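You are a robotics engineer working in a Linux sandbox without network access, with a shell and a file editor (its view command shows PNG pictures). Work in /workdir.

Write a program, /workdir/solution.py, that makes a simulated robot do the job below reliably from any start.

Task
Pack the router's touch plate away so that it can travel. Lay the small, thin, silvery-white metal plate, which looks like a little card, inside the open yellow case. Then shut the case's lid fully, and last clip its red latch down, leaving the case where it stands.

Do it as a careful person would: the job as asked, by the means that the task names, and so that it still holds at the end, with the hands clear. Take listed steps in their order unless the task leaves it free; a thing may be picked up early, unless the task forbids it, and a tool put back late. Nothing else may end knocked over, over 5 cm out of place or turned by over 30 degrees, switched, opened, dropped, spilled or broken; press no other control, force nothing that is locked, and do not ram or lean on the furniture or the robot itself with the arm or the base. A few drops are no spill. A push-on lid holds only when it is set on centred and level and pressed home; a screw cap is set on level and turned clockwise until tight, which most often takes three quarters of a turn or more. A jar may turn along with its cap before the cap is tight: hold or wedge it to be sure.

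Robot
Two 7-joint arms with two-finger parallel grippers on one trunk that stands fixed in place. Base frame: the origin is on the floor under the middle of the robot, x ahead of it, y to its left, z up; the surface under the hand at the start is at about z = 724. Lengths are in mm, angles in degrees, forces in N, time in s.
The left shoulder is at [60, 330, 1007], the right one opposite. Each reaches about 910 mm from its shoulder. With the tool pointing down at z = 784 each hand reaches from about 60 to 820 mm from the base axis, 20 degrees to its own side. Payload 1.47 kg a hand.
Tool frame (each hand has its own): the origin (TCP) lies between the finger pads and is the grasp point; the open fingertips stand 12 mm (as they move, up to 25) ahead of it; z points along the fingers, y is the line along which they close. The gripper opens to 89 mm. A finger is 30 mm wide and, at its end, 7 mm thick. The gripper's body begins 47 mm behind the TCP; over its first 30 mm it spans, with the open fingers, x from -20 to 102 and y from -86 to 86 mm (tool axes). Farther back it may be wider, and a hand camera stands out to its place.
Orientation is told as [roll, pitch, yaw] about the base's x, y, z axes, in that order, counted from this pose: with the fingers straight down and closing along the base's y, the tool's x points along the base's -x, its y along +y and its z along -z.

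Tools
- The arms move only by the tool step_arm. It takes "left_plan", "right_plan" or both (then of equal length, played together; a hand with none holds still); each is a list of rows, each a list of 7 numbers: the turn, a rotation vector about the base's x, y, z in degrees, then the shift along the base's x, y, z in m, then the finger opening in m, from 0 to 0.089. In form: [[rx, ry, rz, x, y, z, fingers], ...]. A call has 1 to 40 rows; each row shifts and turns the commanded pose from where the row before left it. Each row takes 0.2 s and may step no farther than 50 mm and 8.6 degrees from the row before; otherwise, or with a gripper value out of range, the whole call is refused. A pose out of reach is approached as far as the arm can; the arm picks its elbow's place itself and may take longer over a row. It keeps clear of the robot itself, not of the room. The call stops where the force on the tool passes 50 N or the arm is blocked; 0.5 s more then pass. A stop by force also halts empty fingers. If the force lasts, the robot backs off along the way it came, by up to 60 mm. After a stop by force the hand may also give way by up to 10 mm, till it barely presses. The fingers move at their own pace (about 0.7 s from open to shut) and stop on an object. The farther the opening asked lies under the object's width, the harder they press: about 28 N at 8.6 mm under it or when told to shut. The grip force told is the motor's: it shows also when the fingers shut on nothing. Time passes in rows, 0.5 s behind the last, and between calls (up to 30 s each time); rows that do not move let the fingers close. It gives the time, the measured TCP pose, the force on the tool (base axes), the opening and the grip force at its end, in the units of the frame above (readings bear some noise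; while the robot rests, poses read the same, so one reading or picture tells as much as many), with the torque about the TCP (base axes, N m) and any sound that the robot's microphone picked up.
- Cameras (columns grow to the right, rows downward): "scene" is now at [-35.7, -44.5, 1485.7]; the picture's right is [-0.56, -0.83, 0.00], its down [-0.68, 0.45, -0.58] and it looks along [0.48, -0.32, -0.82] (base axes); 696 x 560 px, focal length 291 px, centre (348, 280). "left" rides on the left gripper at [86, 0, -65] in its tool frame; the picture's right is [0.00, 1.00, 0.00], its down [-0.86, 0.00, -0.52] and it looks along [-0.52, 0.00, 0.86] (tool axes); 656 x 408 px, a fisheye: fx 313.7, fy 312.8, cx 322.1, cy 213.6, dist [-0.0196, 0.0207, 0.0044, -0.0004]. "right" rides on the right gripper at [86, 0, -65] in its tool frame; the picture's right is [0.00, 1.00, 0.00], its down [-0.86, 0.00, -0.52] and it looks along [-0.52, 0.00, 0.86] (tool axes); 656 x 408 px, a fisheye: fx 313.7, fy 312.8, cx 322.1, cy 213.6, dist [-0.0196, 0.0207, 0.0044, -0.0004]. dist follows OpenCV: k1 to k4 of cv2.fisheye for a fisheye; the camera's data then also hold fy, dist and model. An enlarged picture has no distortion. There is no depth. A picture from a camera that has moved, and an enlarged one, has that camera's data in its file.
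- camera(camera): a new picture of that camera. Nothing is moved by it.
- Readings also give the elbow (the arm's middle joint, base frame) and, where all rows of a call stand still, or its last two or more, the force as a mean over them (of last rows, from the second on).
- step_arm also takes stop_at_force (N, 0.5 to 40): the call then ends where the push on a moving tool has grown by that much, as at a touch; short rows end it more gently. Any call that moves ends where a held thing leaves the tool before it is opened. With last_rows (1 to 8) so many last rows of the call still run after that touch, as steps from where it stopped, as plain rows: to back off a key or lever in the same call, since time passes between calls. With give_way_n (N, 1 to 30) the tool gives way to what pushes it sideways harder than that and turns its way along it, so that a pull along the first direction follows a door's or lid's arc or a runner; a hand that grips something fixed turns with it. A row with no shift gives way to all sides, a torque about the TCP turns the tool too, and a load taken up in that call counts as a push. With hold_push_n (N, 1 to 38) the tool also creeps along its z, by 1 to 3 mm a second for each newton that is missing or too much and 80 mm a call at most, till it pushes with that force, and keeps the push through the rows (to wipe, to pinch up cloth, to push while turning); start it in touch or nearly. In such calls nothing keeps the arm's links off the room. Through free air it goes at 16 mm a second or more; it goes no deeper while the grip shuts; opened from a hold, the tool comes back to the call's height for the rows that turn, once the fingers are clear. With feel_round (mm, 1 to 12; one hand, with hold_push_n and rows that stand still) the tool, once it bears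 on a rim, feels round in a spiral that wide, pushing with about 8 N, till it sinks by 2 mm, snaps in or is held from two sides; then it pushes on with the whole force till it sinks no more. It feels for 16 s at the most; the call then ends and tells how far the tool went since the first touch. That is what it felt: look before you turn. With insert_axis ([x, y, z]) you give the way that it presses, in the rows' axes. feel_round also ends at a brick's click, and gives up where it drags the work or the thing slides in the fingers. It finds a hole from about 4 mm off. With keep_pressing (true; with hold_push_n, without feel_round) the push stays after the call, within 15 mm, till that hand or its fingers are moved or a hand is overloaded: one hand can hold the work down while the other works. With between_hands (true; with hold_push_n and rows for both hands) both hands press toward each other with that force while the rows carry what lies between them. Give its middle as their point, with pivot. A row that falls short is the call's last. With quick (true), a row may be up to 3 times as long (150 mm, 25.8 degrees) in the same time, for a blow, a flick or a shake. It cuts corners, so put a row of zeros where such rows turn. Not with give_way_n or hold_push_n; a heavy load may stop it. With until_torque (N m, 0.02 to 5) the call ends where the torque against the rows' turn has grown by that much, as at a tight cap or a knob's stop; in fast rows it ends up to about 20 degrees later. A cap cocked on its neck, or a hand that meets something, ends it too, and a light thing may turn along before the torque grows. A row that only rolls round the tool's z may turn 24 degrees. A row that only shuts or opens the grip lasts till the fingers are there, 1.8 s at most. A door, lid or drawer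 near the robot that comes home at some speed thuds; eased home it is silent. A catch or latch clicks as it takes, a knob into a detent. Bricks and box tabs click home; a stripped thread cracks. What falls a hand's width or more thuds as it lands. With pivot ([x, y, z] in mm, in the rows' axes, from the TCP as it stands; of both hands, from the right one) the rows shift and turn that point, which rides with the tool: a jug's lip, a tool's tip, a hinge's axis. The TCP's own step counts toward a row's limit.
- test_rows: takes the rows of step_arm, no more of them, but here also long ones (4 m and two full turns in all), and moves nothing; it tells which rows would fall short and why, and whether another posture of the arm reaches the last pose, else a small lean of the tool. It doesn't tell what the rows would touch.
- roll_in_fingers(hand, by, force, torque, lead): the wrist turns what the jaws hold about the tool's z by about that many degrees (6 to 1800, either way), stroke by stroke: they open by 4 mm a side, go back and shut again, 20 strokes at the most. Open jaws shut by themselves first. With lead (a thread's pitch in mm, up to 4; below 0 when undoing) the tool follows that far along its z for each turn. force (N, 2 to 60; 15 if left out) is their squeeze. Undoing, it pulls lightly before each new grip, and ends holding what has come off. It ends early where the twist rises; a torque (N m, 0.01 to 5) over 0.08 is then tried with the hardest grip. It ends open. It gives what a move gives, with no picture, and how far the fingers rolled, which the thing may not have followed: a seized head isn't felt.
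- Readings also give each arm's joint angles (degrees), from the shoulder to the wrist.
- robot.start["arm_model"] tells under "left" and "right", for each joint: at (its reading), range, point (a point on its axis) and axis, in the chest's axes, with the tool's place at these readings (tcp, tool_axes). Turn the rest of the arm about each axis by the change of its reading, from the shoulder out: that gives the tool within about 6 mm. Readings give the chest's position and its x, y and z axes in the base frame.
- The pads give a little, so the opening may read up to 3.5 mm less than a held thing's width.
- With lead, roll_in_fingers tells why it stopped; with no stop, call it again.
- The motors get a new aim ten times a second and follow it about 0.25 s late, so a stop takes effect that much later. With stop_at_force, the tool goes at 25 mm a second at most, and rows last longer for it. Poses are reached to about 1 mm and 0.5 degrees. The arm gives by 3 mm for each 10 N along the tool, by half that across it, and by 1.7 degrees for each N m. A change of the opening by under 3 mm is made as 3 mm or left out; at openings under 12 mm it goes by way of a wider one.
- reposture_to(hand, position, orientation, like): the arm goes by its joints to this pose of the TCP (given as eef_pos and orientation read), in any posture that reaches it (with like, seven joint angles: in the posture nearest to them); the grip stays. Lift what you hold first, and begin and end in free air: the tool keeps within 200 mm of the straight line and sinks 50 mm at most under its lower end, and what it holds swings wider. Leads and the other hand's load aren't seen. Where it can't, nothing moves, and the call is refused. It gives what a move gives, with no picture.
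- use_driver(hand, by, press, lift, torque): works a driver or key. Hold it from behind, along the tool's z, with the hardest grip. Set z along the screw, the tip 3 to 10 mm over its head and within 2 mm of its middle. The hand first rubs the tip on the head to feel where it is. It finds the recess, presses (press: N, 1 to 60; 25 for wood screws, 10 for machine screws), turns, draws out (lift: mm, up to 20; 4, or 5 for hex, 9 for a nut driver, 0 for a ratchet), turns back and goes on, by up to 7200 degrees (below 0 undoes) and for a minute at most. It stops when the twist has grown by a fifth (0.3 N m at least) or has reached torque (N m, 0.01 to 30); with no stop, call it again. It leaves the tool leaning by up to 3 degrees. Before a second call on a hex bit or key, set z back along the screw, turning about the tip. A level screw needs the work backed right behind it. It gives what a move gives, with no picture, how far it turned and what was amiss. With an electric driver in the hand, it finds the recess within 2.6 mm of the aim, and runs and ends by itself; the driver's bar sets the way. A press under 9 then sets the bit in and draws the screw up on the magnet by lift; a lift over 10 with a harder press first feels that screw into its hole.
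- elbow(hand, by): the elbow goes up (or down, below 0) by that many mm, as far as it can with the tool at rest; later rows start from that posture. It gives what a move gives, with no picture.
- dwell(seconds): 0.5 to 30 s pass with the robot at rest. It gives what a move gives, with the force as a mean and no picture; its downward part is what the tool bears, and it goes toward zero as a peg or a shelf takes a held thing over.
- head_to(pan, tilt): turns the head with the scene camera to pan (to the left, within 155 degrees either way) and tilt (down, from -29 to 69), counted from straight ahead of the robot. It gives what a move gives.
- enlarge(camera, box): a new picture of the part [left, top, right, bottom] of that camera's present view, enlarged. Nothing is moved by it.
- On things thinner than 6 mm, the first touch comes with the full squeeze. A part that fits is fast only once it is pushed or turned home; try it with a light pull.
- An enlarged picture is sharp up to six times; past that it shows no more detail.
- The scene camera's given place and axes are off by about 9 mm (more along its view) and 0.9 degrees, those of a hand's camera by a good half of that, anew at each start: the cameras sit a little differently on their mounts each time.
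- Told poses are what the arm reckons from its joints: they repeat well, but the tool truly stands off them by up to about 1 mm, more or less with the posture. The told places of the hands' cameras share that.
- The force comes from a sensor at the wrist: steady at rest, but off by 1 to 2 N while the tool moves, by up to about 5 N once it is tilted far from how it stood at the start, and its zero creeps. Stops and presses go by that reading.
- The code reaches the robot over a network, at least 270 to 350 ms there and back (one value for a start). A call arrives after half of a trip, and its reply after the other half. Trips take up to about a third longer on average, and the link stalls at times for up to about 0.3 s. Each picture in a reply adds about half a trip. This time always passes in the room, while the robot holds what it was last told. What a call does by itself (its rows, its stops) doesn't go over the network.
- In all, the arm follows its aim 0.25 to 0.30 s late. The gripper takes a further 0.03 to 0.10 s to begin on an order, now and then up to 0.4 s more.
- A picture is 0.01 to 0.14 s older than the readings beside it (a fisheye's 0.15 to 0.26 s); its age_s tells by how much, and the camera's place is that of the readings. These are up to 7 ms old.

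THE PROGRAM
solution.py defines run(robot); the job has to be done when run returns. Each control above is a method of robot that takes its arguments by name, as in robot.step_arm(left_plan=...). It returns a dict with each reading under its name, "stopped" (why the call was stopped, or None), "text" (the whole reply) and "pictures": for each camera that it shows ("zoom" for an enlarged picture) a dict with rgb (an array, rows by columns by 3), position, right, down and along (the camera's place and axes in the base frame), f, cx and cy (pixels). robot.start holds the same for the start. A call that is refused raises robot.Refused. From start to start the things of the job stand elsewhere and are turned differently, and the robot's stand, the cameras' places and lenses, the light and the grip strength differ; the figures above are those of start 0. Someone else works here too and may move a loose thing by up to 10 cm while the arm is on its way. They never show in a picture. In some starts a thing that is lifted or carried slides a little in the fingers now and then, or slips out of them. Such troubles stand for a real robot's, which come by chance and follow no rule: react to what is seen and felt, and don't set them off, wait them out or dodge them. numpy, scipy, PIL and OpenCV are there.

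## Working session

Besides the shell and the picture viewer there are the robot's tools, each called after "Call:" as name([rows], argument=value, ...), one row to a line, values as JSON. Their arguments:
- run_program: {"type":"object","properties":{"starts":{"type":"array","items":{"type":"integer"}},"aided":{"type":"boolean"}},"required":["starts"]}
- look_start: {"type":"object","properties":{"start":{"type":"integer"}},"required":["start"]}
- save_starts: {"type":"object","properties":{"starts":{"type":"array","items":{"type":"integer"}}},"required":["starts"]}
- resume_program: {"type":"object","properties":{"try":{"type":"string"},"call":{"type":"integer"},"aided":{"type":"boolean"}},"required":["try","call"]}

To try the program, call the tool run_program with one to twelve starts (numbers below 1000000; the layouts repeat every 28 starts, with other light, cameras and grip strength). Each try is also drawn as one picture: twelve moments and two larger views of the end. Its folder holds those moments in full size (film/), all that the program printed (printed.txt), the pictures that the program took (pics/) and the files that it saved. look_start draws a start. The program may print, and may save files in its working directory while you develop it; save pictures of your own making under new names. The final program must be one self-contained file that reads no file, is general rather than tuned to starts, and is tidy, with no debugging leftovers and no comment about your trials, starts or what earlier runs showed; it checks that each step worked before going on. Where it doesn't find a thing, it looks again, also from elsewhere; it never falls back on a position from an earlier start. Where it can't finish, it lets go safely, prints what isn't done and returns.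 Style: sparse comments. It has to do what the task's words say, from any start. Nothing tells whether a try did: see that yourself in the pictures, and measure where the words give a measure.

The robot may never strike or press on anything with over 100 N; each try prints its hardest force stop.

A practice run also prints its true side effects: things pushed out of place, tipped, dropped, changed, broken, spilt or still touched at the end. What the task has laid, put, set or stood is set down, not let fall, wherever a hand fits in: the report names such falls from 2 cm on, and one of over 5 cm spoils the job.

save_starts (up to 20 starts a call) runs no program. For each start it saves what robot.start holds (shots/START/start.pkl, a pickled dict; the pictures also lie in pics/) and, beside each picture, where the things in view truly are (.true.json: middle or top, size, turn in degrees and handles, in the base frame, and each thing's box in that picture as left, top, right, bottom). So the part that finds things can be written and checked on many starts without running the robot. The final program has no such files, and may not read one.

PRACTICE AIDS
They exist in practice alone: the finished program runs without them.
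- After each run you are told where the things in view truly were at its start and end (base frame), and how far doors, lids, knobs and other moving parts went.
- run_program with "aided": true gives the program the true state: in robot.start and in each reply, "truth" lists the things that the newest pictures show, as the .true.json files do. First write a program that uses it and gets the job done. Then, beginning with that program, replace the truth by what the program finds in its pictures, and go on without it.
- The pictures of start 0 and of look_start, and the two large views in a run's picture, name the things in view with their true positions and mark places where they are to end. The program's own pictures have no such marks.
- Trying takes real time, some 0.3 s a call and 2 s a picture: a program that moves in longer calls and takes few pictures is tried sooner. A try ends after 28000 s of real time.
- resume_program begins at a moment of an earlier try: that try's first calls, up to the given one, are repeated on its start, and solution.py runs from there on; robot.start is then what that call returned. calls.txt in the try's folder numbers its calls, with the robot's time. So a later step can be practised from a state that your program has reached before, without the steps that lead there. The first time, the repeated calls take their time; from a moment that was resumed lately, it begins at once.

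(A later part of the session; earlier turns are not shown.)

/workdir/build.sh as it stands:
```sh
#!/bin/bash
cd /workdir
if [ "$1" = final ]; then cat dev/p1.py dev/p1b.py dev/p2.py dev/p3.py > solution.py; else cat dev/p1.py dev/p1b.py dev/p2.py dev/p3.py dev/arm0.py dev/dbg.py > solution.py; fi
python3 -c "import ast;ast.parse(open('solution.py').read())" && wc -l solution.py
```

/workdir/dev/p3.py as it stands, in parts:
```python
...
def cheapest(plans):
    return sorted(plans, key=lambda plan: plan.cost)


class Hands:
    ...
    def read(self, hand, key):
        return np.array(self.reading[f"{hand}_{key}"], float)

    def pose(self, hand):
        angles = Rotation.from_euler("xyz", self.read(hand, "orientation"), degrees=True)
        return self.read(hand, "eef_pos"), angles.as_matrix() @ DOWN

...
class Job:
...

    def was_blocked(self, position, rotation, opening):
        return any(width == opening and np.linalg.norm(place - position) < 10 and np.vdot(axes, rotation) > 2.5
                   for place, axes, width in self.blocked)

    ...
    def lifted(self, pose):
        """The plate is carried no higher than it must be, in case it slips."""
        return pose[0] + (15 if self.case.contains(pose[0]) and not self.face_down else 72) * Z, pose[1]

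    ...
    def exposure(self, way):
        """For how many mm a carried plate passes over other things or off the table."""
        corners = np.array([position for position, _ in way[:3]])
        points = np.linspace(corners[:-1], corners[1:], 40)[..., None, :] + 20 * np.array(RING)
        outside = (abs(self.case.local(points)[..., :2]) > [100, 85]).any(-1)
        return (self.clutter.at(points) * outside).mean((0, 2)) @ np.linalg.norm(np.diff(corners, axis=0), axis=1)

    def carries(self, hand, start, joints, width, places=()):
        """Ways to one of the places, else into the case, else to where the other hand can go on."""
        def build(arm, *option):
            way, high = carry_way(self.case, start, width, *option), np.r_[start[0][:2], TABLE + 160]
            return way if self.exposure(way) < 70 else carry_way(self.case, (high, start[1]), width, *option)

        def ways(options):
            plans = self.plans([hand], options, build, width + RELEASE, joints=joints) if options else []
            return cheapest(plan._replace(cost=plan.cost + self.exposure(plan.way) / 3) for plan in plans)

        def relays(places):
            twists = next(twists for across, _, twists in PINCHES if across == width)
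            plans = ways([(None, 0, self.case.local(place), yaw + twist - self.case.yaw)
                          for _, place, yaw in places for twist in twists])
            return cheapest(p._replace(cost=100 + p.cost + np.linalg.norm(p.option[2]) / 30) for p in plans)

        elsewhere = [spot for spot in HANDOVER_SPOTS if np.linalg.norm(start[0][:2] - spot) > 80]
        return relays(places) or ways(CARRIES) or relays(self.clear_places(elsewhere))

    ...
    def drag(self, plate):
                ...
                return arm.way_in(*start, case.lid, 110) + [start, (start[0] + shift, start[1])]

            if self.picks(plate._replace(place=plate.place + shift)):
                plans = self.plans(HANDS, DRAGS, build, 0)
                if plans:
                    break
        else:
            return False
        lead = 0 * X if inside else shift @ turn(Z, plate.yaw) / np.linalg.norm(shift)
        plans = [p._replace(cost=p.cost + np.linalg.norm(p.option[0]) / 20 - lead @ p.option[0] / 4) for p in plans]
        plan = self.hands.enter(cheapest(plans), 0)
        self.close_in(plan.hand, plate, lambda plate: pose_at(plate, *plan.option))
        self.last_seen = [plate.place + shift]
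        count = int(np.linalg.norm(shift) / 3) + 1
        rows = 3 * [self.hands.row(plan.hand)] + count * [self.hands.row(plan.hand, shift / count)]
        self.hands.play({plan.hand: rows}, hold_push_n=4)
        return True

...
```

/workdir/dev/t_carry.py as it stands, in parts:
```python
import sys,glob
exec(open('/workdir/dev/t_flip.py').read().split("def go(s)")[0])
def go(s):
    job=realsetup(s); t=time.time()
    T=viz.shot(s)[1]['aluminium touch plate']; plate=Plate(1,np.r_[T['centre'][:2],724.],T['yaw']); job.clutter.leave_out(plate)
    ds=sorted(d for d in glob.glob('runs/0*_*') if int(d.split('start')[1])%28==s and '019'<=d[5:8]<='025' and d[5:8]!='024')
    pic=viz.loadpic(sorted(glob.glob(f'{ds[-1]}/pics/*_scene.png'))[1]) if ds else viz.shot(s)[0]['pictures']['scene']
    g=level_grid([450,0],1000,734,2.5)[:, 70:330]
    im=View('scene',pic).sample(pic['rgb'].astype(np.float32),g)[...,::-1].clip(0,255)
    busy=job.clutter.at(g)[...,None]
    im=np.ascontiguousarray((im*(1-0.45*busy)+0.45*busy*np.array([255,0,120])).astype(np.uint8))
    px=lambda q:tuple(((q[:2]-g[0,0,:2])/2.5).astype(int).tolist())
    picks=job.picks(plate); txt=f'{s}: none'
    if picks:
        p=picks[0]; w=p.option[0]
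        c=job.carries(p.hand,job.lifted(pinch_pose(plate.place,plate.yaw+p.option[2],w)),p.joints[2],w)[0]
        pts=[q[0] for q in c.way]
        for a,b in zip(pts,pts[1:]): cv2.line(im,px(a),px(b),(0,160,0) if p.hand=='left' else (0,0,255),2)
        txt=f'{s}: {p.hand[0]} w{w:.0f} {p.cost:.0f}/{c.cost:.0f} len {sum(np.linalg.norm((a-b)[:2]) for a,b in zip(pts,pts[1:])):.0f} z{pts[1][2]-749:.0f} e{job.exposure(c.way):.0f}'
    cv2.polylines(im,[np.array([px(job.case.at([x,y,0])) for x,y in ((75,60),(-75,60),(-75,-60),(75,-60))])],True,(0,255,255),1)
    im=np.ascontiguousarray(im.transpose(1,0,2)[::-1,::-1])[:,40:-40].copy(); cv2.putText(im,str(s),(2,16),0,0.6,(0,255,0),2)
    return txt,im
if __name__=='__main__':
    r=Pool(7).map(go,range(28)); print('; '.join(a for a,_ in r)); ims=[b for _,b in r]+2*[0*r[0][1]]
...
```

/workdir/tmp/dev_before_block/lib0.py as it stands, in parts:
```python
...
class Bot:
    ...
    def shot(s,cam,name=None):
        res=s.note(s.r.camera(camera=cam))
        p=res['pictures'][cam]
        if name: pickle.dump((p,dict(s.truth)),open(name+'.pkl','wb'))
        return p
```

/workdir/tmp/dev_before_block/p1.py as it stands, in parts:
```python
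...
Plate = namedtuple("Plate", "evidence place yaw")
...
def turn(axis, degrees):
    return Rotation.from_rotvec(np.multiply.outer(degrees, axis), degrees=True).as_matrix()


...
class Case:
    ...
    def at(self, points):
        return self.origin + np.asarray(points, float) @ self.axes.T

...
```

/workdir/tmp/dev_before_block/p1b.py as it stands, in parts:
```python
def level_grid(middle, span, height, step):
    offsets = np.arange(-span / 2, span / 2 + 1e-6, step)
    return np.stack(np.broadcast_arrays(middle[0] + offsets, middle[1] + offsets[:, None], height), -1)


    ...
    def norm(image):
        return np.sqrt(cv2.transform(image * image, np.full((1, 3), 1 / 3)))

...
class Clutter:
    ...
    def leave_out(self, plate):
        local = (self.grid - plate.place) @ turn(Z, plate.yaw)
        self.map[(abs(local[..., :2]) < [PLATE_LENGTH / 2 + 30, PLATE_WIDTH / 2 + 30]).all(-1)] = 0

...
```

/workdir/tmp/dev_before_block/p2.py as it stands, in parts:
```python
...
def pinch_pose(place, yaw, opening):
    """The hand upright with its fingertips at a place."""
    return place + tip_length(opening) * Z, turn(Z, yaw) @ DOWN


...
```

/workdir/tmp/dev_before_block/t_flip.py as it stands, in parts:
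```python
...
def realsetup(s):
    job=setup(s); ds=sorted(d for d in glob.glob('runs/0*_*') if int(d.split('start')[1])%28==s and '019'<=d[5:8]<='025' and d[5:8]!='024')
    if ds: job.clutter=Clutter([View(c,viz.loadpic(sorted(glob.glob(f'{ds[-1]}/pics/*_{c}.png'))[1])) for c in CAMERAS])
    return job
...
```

```bash
cd /workdir; python3 - <<'E'
p='dev/p3.py'; s=open(p).read()
s=s.replace("self.exposure(way) < 70","self.exposure(way) < 100")
s=s.replace("cheapest(plan._replace(cost=plan.cost + self.exposure(plan.way) / 3) for plan in plans)","cheapest(p._replace(cost=p.cost + max(self.exposure(p.way) - 35, 0) / 2) for p in plans)")
open(p,'w').write(s)
E
./build.sh; python3 dev/t_carry.py; cat > dev/t_carry2.py <<'E'
import sys,glob
exec(open('/workdir/dev/t_carry.py').read().split("def go(s)")[0].replace('split("def go(s)")','split("def go"+"(s)")') if 0 else open('/workdir/dev/t_flip.py').read().split("def go(s)")[0])
def go(a):
    s,k=a; job=realsetup(s); rng=np.random.default_rng(s*10+k)
    T=viz.shot(s)[1]['aluminium touch plate']; job.clutter.leave_out(Plate(1,np.r_[T['centre'][:2],724.],T['yaw']))
    for _ in range(200):
        place=np.r_[T['centre'][:2]+rng.uniform(50,100)*turn(Z,rng.uniform(0,360))[:2,0],724.]
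        if job.clutter.at(level_grid(place,40,0,10)).max()<0.5: break
    plate=Plate(1,place,rng.uniform(0,180)); job.clutter.leave_out(plate)
    picks=job.picks(plate)
    if not picks: return f'{s}: none'
    p=picks[0]; w=p.option[0]
    c=job.carries(p.hand,job.lifted(pinch_pose(plate.place,plate.yaw+p.option[2],w)),p.joints[2],w)[0]
    pts=[q[0] for q in c.way]
    return f'{s}:{p.hand[0]}{w:.0f} c{c.cost:.0f} L{sum(np.linalg.norm((a-b)[:2]) for a,b in zip(pts,pts[1:])):.0f} z{pts[1][2]-749:.0f} e{job.exposure(c.way):.0f}'
if __name__=='__main__':
    print('; '.join(Pool(7).map(go,[(s,k) for s in range(28) for k in range(2)])))
E
time python3 dev/t_carry2.py
```

```text
1243 solution.py
0: l w25 37/34 len 210 z72 e1; 1: l w25 38/34 len 147 z72 e3; 2: l w25 37/33 len 154 z72 e0; 3: l w25 37/34 len 314 z72 e5; 4: r w25 44/35 len 396 z72 e24; 5: r w25 41/35 len 289 z72 e1; 6: l w25 42/38 len 495 z72 e8; 7: l w25 45/41 len 650 z72 e3; 8: r w25 42/35 len 231 z72 e9; 9: l w25 118/110 len 227 z72 e0; 10: r w25 40/36 len 275 z72 e12; 11: l w25 40/35 len 203 z72 e1; 12: l w25 38/34 len 225 z72 e2; 13: r w25 40/36 len 173 z72 e16; 14: l w25 41/38 len 470 z72 e13; 15: l w25 39/34 len 381 z72 e28; 16: r w25 41/36 len 235 z72 e3; 17: l w25 39/35 len 252 z72 e4; 18: l w25 39/35 len 234 z72 e25; 19: r w25 42/37 len 537 z72 e20; 20: l w25 39/35 len 270 z72 e7; 21: r w25 61/55 len 277 z72 e72; 22: r w25 39/34 len 127 z72 e3; 23: l w25 41/37 len 325 z72 e16; 24: r w25 44/37 len 354 z72 e6; 25: r w25 40/34 len 354 z72 e4; 26: r w25 38/34 len 334 z72 e2; 27: r w60 39/34 len 117 z68 e0
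0:l25 c34 L291 z72 e1; 0:l25 c34 L240 z72 e2; 1:r25 c35 L200 z72 e2; 1:l25 c35 L181 z72 e9; 2:r25 c34 L227 z72 e0; 2:r25 c34 L216 z72 e1; 3:l25 c34 L379 z72 e3; 3:r25 c34 L388 z72 e4; 4:l25 c34 L339 z72 e24; 4: none; 5: none; 5:r25 c33 L183 z72 e2; 6:r25 c38 L415 z72 e7; 6:r25 c37 L458 z72 e8; 7:l25 c38 L673 z72 e10; 7:l25 c39 L748 z72 e6; 8:r25 c34 L147 z72 e0; 8:r25 c35 L232 z72 e2; 9:r25 c34 L315 z72 e10; 9:r25 c35 L306 z72 e17; 10:r25 c35 L214 z72 e8; 10:r25 c36 L251 z72 e3; 11:r25 c34 L169 z72 e5; 11:r25 c34 L149 z72 e2; 12:l25 c34 L250 z72 e3; 12:r25 c34 L306 z72 e2; 13:r25 c38 L141 z72 e8; 13:r25 c36 L234 z72 e17; 14:l25 c38 L410 z72 e13; 14:l25 c38 L518 z72 e13; 15:r25 c35 L271 z72 e26; 15:l25 c34 L357 z72 e28; 16:r25 c36 L249 z72 e7; 16:r25 c36 L188 z72 e7; 17:r25 c36 L232 z72 e13; 17:l25 c36 L181 z72 e5; 18:r25 c35 L168 z72 e8; 18:r25 c36 L197 z72 e17; 19:l25 c41 L706 z72 e21; 19:r25 c38 L441 z72 e20; 20:l25 c35 L341 z72 e4; 20:r25 c36 L207 z72 e4; 21: none; 21:l25 c66 L379 z135 e101; 22:l25 c36 L222 z72 e3; 22:l25 c36 L195 z72 e5; 23:l25 c37 L391 z72 e17; 23:l25 c37 L381 z72 e16; 24:l25 c34 L283 z72 e4; 24:l25 c34 L334 z72 e3; 25:r25 c34 L317 z72 e4; 25:r25 c34 L295 z72 e3; 26:r25 c35 L262 z72 e0; 26:r25 c34 L324 z72 e0; 27:l25 c33 L138 z72 e0; 27:l25 c33 L134 z72 e0
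real	5m12.917s
user	9m50.791s
sys	0m18.656s
```

Call:
resume_program(try="030_start77", call=31, aided=true)

```text
start 77: the program ran to its end; ended at 653 s after 209 calls; force stops 0; side effects: none; picture: runs/032_start77/film.png
truly, at the start (base frame, mm): aluminium touch plate middle [390.0, 217.0, 725.0], turned 138.0 degrees; yellow case top [468.0, -24.0, 728.0], turned -27.0 degrees; tool case lid middle [354.0, 35.0, 853.0], turned to 105.0 degrees (shut 0.0, open 105.0); red case latch middle [348.0, 38.0, 956.0], turned to 80.0 degrees (shut 0.0, open 80.0); orange-ringed surfacing router bit middle [495.0, 210.0, 755.0], turned 180.0 degrees; green-ringed dovetail router bit middle [495.0, 240.0, 757.0], turned 180.0 degrees; blue-ringed ball router bit middle [495.0, 270.0, 760.0], turned 180.0 degrees; stick battery middle [565.0, 215.0, 770.0], turned -90.0 degrees; yellow-ringed vee router bit middle [495.0, 300.0, 759.0], turned 180.0 degrees
truly, at the end (base frame, mm): tool case lid middle [473.0, -26.0, 820.0], turned to -0.0 degrees (shut 0.0, open 105.0); red case latch middle [546.0, -64.0, 778.0], turned to -0.0 degrees (shut 0.0, open 80.0); blast gate middle [447.0, -660.0, 1152.0], slid to 0.0 (shut 0.0, open 68.0); extractor switch middle [288.0, -545.0, 665.0], slid to -0.0 (shut 0.0, open 30.0); Reset button middle [520.0, 472.0, 782.0], slid to -0.0 (shut 0.0, open 3.0); Probe button middle [520.0, 508.0, 782.0], slid to -0.0 (shut 0.0, open 3.0); Z minus button middle [520.0, 550.0, 782.0], slid to -0.0 (shut 0.0, open 3.0); program dial middle [536.0, 424.0, 788.0], turned to 0.0 degrees (shut 0.0, open 180.0); Y minus button middle [520.0, 615.0, 782.0], slid to -0.0 (shut 0.0, open 3.0); Hold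 button middle [548.0, 472.0, 782.0], slid to -0.0 (shut 0.0, open 3.0); Park button middle [548.0, 508.0, 782.0], slid to -0.0 (shut 0.0, open 3.0)
truly, parts that move: tool case lid turns from 0 (shut) to 105 (open) degrees: 105 at the start, -0 to 105 on the way, -0 at the end; red case latch turns from 0 (shut) to 80 (open) degrees: 80 at the start, -0 to 80 on the way, -0 at the end; Reset button slides from 0 (shut) to 3 (open) mm: -0 at the start, -0 to -0 on the way, -0 at the end; Probe button slides from 0 (shut) to 3 (open) mm: -0 at the start, -0 to -0 on the way, -0 at the end; Z minus button slides from 0 (shut) to 3 (open) mm: -0 at the start, -0 to -0 on the way, -0 at the end; program dial turns from 0 (shut) to 180 (open) degrees: 0 at the start, 0 to 0 on the way, 0 at the end; Y minus button slides from 0 (shut) to 3 (open) mm: -0 at the start, -0 to -0 on the way, -0 at the end; Hold button slides from 0 (shut) to 3 (open) mm: -0 at the start, -0 to -0 on the way, -0 at the end
 -63, 30, -42]   | case [472.0, -27.0, 728.0] -28.0 tilt 0 lid -0.0 latch -0.0 plate [496.0, -38.0, 729.0] -58.0 0
   t=631 step l p=[596.2, -55.7, 836.4] F=[-0.3, -0.1, -0.4] w=0.0 J=[30, 54, -2, 58, 22, 78, -38]   
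   t=636 step l p=[237.9, 201.7, 1074.2] F=[0.2, -0.4, 0.2] w=0.0 J=[36, -52, 0, 140, 0, 92, -23]   
   t=639 repo l p=[215.9, 485.7, 1074.4] F=[0.3, -0.2, 0.0] w=0.0 J=[-45, -51, 0, 139, 0, 92, 75]   
   t=641 step l p=[215.8, 486.0, 1074.4] F=[0.3, -0.2, 0.2] w=88.7 J=[-45, -51, 0, 139, 0, 92, 75]   
   t=643 step r p=[342.4, 26.9, 839.2] F=[0.1, -0.8, 0.9] w=0.0 J=[40, 5, 19, 138, -49, 36, -52]   
   t=647 step r p=[195.8, -156.8, 1074.0] F=[0.2, -0.8, 1.0] w=0.0 J=[50, -52, 1, 140, 1, 92, -100]   
   t=651 repo r p=[215.1, -485.5, 1073.7] F=[0.1, -0.7, 0.9] w=0.0 J=[-46, -51, 0, 139, 0, 92, 75]   
   t=653 step r p=[215.2, -485.4, 1073.5] F=[0.2, -0.8, 0.9] w=88.7 J=[-45, -51, 0, 139, 0, 92, 75]   
Done: plate in the case, lid shut, latch clipped.
real 1368 cpu 209
.                                                                                                                                                                                                                                                                                                                                                                                                                                                                                                                                                                                                                                                                                                                                                                                                                                                                                                                                                                                                                                                                                                                                                                                                                                                                                                                                                                                                                                                                                                                                                            .
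```

```bash
cd /workdir; d=$(ls -d runs/032*); grep -v -E '^ (LOOK|PLATES)' $d/printed.txt | sed 's/| case.*plate/| plate/; s/ J=\[[^]]*\]//; s/np.float64//g' | grep -E '^ (TOOK|PLANS)|^stow|plate \[|^Done|^Not' | cut -c1-170 | head -50
```

```text
   t=108 repo l p=[215.9, 485.9, 1074.4] F=[0.0, 0.2, -0.1] w=88.7   | plate [447.0, 137.0, 725.0] 103.0 0
   t=128 repo r p=[235.5, -196.8, 1074.4] F=[-0.2, -0.1, 0.4] w=88.7   | plate [447.0, 137.0, 725.0] 103.0 0
 PLANS 2 [(43.1, 'l', (25.0, 44, 180)), (48.9, 'l', (25.0, 44, 0))]
 TOOK left (25.0, 44, 180) J [26, 3, 0, 134, 0, 44, 130]
stow_plate: the left hand has met something
 PLANS 72 [(9.2, 'r', ((16, -11, 3.0), 240)), (11.0, 'r', ((16, -11, 3.0), 270)), (12.4, 'r', ((16, -11, 3.0), 210))]
 TOOK right ((16, -11, 3.0), 240) J [51, 36, 0, 84, 0, 60, -113]
   t=271 step r p=[384.3, 193.7, 751.5] F=[1.3, -0.1, 3.6] w=0.0   | plate [379.0, 178.0, 725.0] 103.0 0
   t=273 step r p=[383.3, 193.5, 818.9] F=[0.2, 0.0, 0.2] w=0.0   | plate [378.0, 177.0, 725.0] 103.0 0
 PLANS 1 [(142.8, 'l', (25.0, 44, 180))]
 TOOK left (25.0, 44, 180) J [26, -13, 0, 150, 0, 42, 126]
   t=326 step l p=[375.5, 176.2, 749.0] F=[-1.1, 0.4, 5.1] w=24.8   | plate [375.0, 177.0, 726.0] 104.0 0
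   t=331 step l p=[374.5, 176.9, 820.3] F=[-0.3, -0.1, 0.0] w=24.8   | plate [375.0, 177.0, 797.0] 104.0 0
   t=332 step l p=[433.0, 179.2, 821.1] F=[0.0, -0.4, 0.1] w=24.8   | plate [433.0, 179.0, 797.0] 104.0 0
   t=343 step l p=[488.2, -33.6, 783.3] F=[-0.3, -0.2, 0.1] w=14.3 STOP stopped in row  the held thing left the tool; the commanded   | plate [486.0, -35.0, 729.0] 7.0 0
stow_plate: what was held has slipped from the fingers
 PLANS 4 [(31.9, 'r', (25.0, 44, 180)), (50.3, 'r', (25.0, 44, 0)), (74.8, 'l', (25.0, 44, 180))]
 TOOK right (25.0, 44, 180) J [35, 16, 0, 115, 0, 49, 30]
   t=439 step r p=[484.6, -34.6, 753.3] F=[0.2, 0.1, 3.0] w=24.8   | plate [487.0, -35.0, 730.0] 4.0 0
   t=442 step r p=[483.9, -34.5, 767.3] F=[0.0, -0.4, 0.6] w=24.8   | plate [486.0, -35.0, 743.0] 4.0 0
   t=444 step r p=[485.4, -34.2, 768.2] F=[0.1, -0.3, 0.6] w=24.8   | plate [487.0, -34.0, 744.0] 4.0 0
   t=453 step r p=[486.9, -34.8, 768.7] F=[-0.1, -0.3, 0.6] w=24.8   | plate [488.0, -37.0, 745.0] -58.0 0
   t=454 step r p=[487.6, -36.4, 759.7] F=[-0.2, -0.4, 0.4] w=24.8   | plate [489.0, -39.0, 736.0] -58.0 0
   t=457 step r p=[487.7, -34.9, 753.7] F=[-0.3, -0.5, 1.2] w=24.8 STOP stopped in row : the force on the tool changed by as much as  | plate [489.0, -37.0, 730.0] -58.0 
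   t=458 step r p=[487.8, -34.9, 753.6] F=[0.0, -0.3, 0.8] w=36.0   | plate [489.0, -37.0, 729.0] -58.0 0
 PLANS 17 [(7.0, 'r', (-1, 270, 15)), (7.6, 'r', (1, 270, 15)), (9.8, 'r', (-1, 270, 30))]
 TOOK right (-1, 270, 15) J [57, -24, 1, 142, -18, 47, 4]
   t=500 step r p=[330.0, 2.0, 929.0] F=[-0.4, -0.3, 1.0] w=35.7   | plate [489.0, -36.0, 730.0] -58.0 0
   t=504 step r p=[408.0, -37.7, 938.1] F=[-1.0, -2.2, 5.5] w=35.7   | plate [493.0, -38.0, 729.0] -58.0 0
 PLANS 45 [(8.6, 'r', (180, 40, 0)), (8.7, 'r', (180, 40, 12)), (8.7, 'r', (0, 40, 0))]
 TOOK right (180, 40, 0) J [66, 1, 2, 120, -36, 68, 112]
   t=545 step r p=[500.1, -39.7, 859.7] F=[-1.6, -1.0, 4.6] w=13.9  thud | plate [496.0, -38.0, 730.0] -58.0 0
   t=547 step r p=[498.9, -40.2, 857.4] F=[-0.1, -1.0, 1.3] w=42.5   | plate [496.0, -38.0, 729.0] -58.0 0
 PLANS 23 [(31.4, 'r', (0, 25, 10)), (32.1, 'l', (0, 25, 20)), (32.1, 'r', (-30, 25, 20))]
 TOOK right (0, 25, 10) J [56, 5, 2, 138, -47, 34, -53]
 PLANS 3 [(24.1, 'l', (-30, 8, 20)), (24.3, 'l', (0, 8, 20)), (36.1, 'l', (30, 8, 20))]
 TOOK left (-30, 8, 20) J [28, 62, -1, 34, 21, 92, -31]
   t=612 step l p=[571.3, -69.0, 772.0] F=[-0.2, -0.3, 0.1] w=0.0   | plate [496.0, -38.0, 729.0] -58.0 0
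   t=613 step l p=[570.5, -68.4, 771.7] F=[0.6, -0.3, -0.8] w=0.0 r p=[380.1, 20.3, 776.3] F=[0.2, -0.6, 1.0] w=0.0 J=[40, 17, 13, 134, -64, 30, -42]   | plate [496.0, -3
   t=615 step l p=[568.4, -67.9, 771.8] F=[1.6, -0.9, -0.6] w=0.0 r p=[381.6, 18.9, 776.7] F=[-2.0, -0.2, 1.1] w=0.0 J=[40, 17, 13, 134, -64, 30, -42]   | plate [496.0, -
   t=616 step l p=[568.1, -67.4, 771.8] F=[3.1, -1.6, -1.1] w=0.0 r p=[382.1, 19.3, 776.8] F=[-3.1, 1.2, 1.0] w=0.0 J=[39, 17, 13, 134, -64, 29, -42]   | plate [496.0, -3
   t=618 step l p=[567.5, -66.8, 772.4] F=[5.5, -2.4, -1.7] w=0.0 r p=[382.4, 19.4, 776.7] F=[-5.0, 1.4, 1.3] w=0.0 J=[39, 17, 13, 134, -64, 29, -42]   | plate [496.0, -3
   t=619 step l p=[567.1, -66.7, 772.2] F=[6.6, -3.3, -1.8] w=0.0 r p=[382.1, 19.3, 776.8] F=[-5.9, 2.7, 1.0] w=0.0 J=[39, 17, 13, 134, -64, 29, -42]   | plate [496.0, -3
   t=620 step l p=[567.0, -66.2, 773.4] F=[8.3, -4.3, -2.3] w=0.0 r p=[382.0, 19.5, 776.8] F=[-8.6, 2.8, 1.4] w=0.0 J=[39, 17, 13, 134, -64, 29, -43]   | plate [496.0, -3
   t=621 step l p=[566.8, -64.9, 772.8] F=[9.8, -5.3, -2.5] w=0.0 r p=[382.1, 20.4, 776.6] F=[-9.7, 4.5, 1.3] w=0.0 J=[39, 17, 13, 134, -64, 29, -43]   | plate [496.0, -3
   t=623 step l p=[566.6, -64.6, 773.6] F=[10.8, -5.2, -2.2] w=0.0 r p=[382.1, 20.4, 776.7] F=[-11.1, 4.3, 1.5] w=0.0 J=[39, 17, 13, 134, -63, 29, -44]   | plate [496.0, 
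   t=624 step l p=[566.5, -64.2, 773.9] F=[11.8, -5.9, -2.2] w=0.0 r p=[382.1, 20.3, 776.7] F=[-12.0, 5.5, 1.5] w=0.0 J=[39, 17, 13, 134, -63, 29, -44]   | plate [496.0, 
   t=625 step l p=[566.8, -63.8, 775.4] F=[13.3, -6.6, -2.2] w=0.0 r p=[382.3, 20.4, 776.7] F=[-14.2, 5.7, 2.0] w=0.0 J=[39, 17, 13, 134, -63, 29, -44]   | plate [496.0, 
   t=626 step l p=[565.1, -63.2, 775.2] F=[14.3, -6.5, -2.0] w=0.0 r p=[383.1, 19.7, 776.8] F=[-14.4, 6.2, 2.1] w=0.0 J=[39, 17, 13, 134, -63, 28, -44]  click | plate [49
   t=629 step l p=[576.5, -72.0, 771.6] F=[0.0, -0.1, 0.3] w=0.0 r p=[374.0, 23.3, 776.8] F=[0.2, -0.8, 1.0] w=0.0 J=[40, 17, 13, 134, -63, 30, -42]   | plate [496.0, -38
```

```bash
cd /workdir; python3 - <<'E'
p='dev/p3.py'; s=open(p).read()
def rep(a,b,n=1):
    global s
    assert s.count(a)==n,(s.count(a),a)
    s=s.replace(a,b)
rep('''    def was_blocked(self, position, rotation, opening):
''','''    def was_blocked(self, position, rotation, opening):
        """Whether a hand has met something on its way down to much the same pose."""
''')
rep('''        lead = 0 * X if inside else shift @ turn(Z, plate.yaw) / np.linalg.norm(shift)
        plans = [p._replace(cost=p.cost + np.linalg.norm(p.option[0]) / 20 - lead @ p.option[0] / 4) for p in plans]
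''','''        ahead = 0 * X if inside else shift @ turn(Z, plate.yaw) / np.linalg.norm(shift)
        plans = [p._replace(cost=p.cost + np.linalg.norm(p.option[0]) / 20 - ahead @ p.option[0] / 4) for p in plans]
''')
rep('''        """The plate is carried no higher than it must be, in case it slips."""''','''        """The plate is lifted no higher than it must be, in case it slips."""''')
rep('''        """Ways to one of the places, else into the case, else to where the other hand can go on."""
''','''        """Ways to one of the places, else into the case, else to where the other hand can go on; high over clutter."""
''')
open(p,'w').write(s)
E
./build.sh final; awk 'length>120 {print FILENAME": "FNR": "length}' solution.py; grep -n "print(\|truth\|open(" solution.py; python3 - <<'E'
import ast,re
src=open('/workdir/solution.py').read(); t=ast.parse(src)
names=[n.name for n in ast.walk(t) if isinstance(n,(ast.FunctionDef,ast.ClassDef))]+[x.id for n in t.body if isinstance(n,ast.Assign) for tt in n.targets for x in ast.walk(tt) if isinstance(x,ast.Name)]+[a.name for n in t.body if isinstance(n,(ast.Import,ast.ImportFrom)) for a in n.names]
print('unused:',[n for n in names if len(re.findall(r'\b'+n+r'\b',src))<2])
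E
cp solution.py tmp/final_v2.py
```

```text
1174 solution.py
992:            print("The plate fell into the case and could not be laid down again; it is left lying there.")
1147:                print(f"{step.__name__}: {trouble}")
1173:        print(f"Stopped: {trouble}")
1174:    print("Not done: " + "; ".join(left_to_do) if left_to_do else "Done: plate in the case, lid shut, latch clipped.")
unused: ['run', 'numpy']
```

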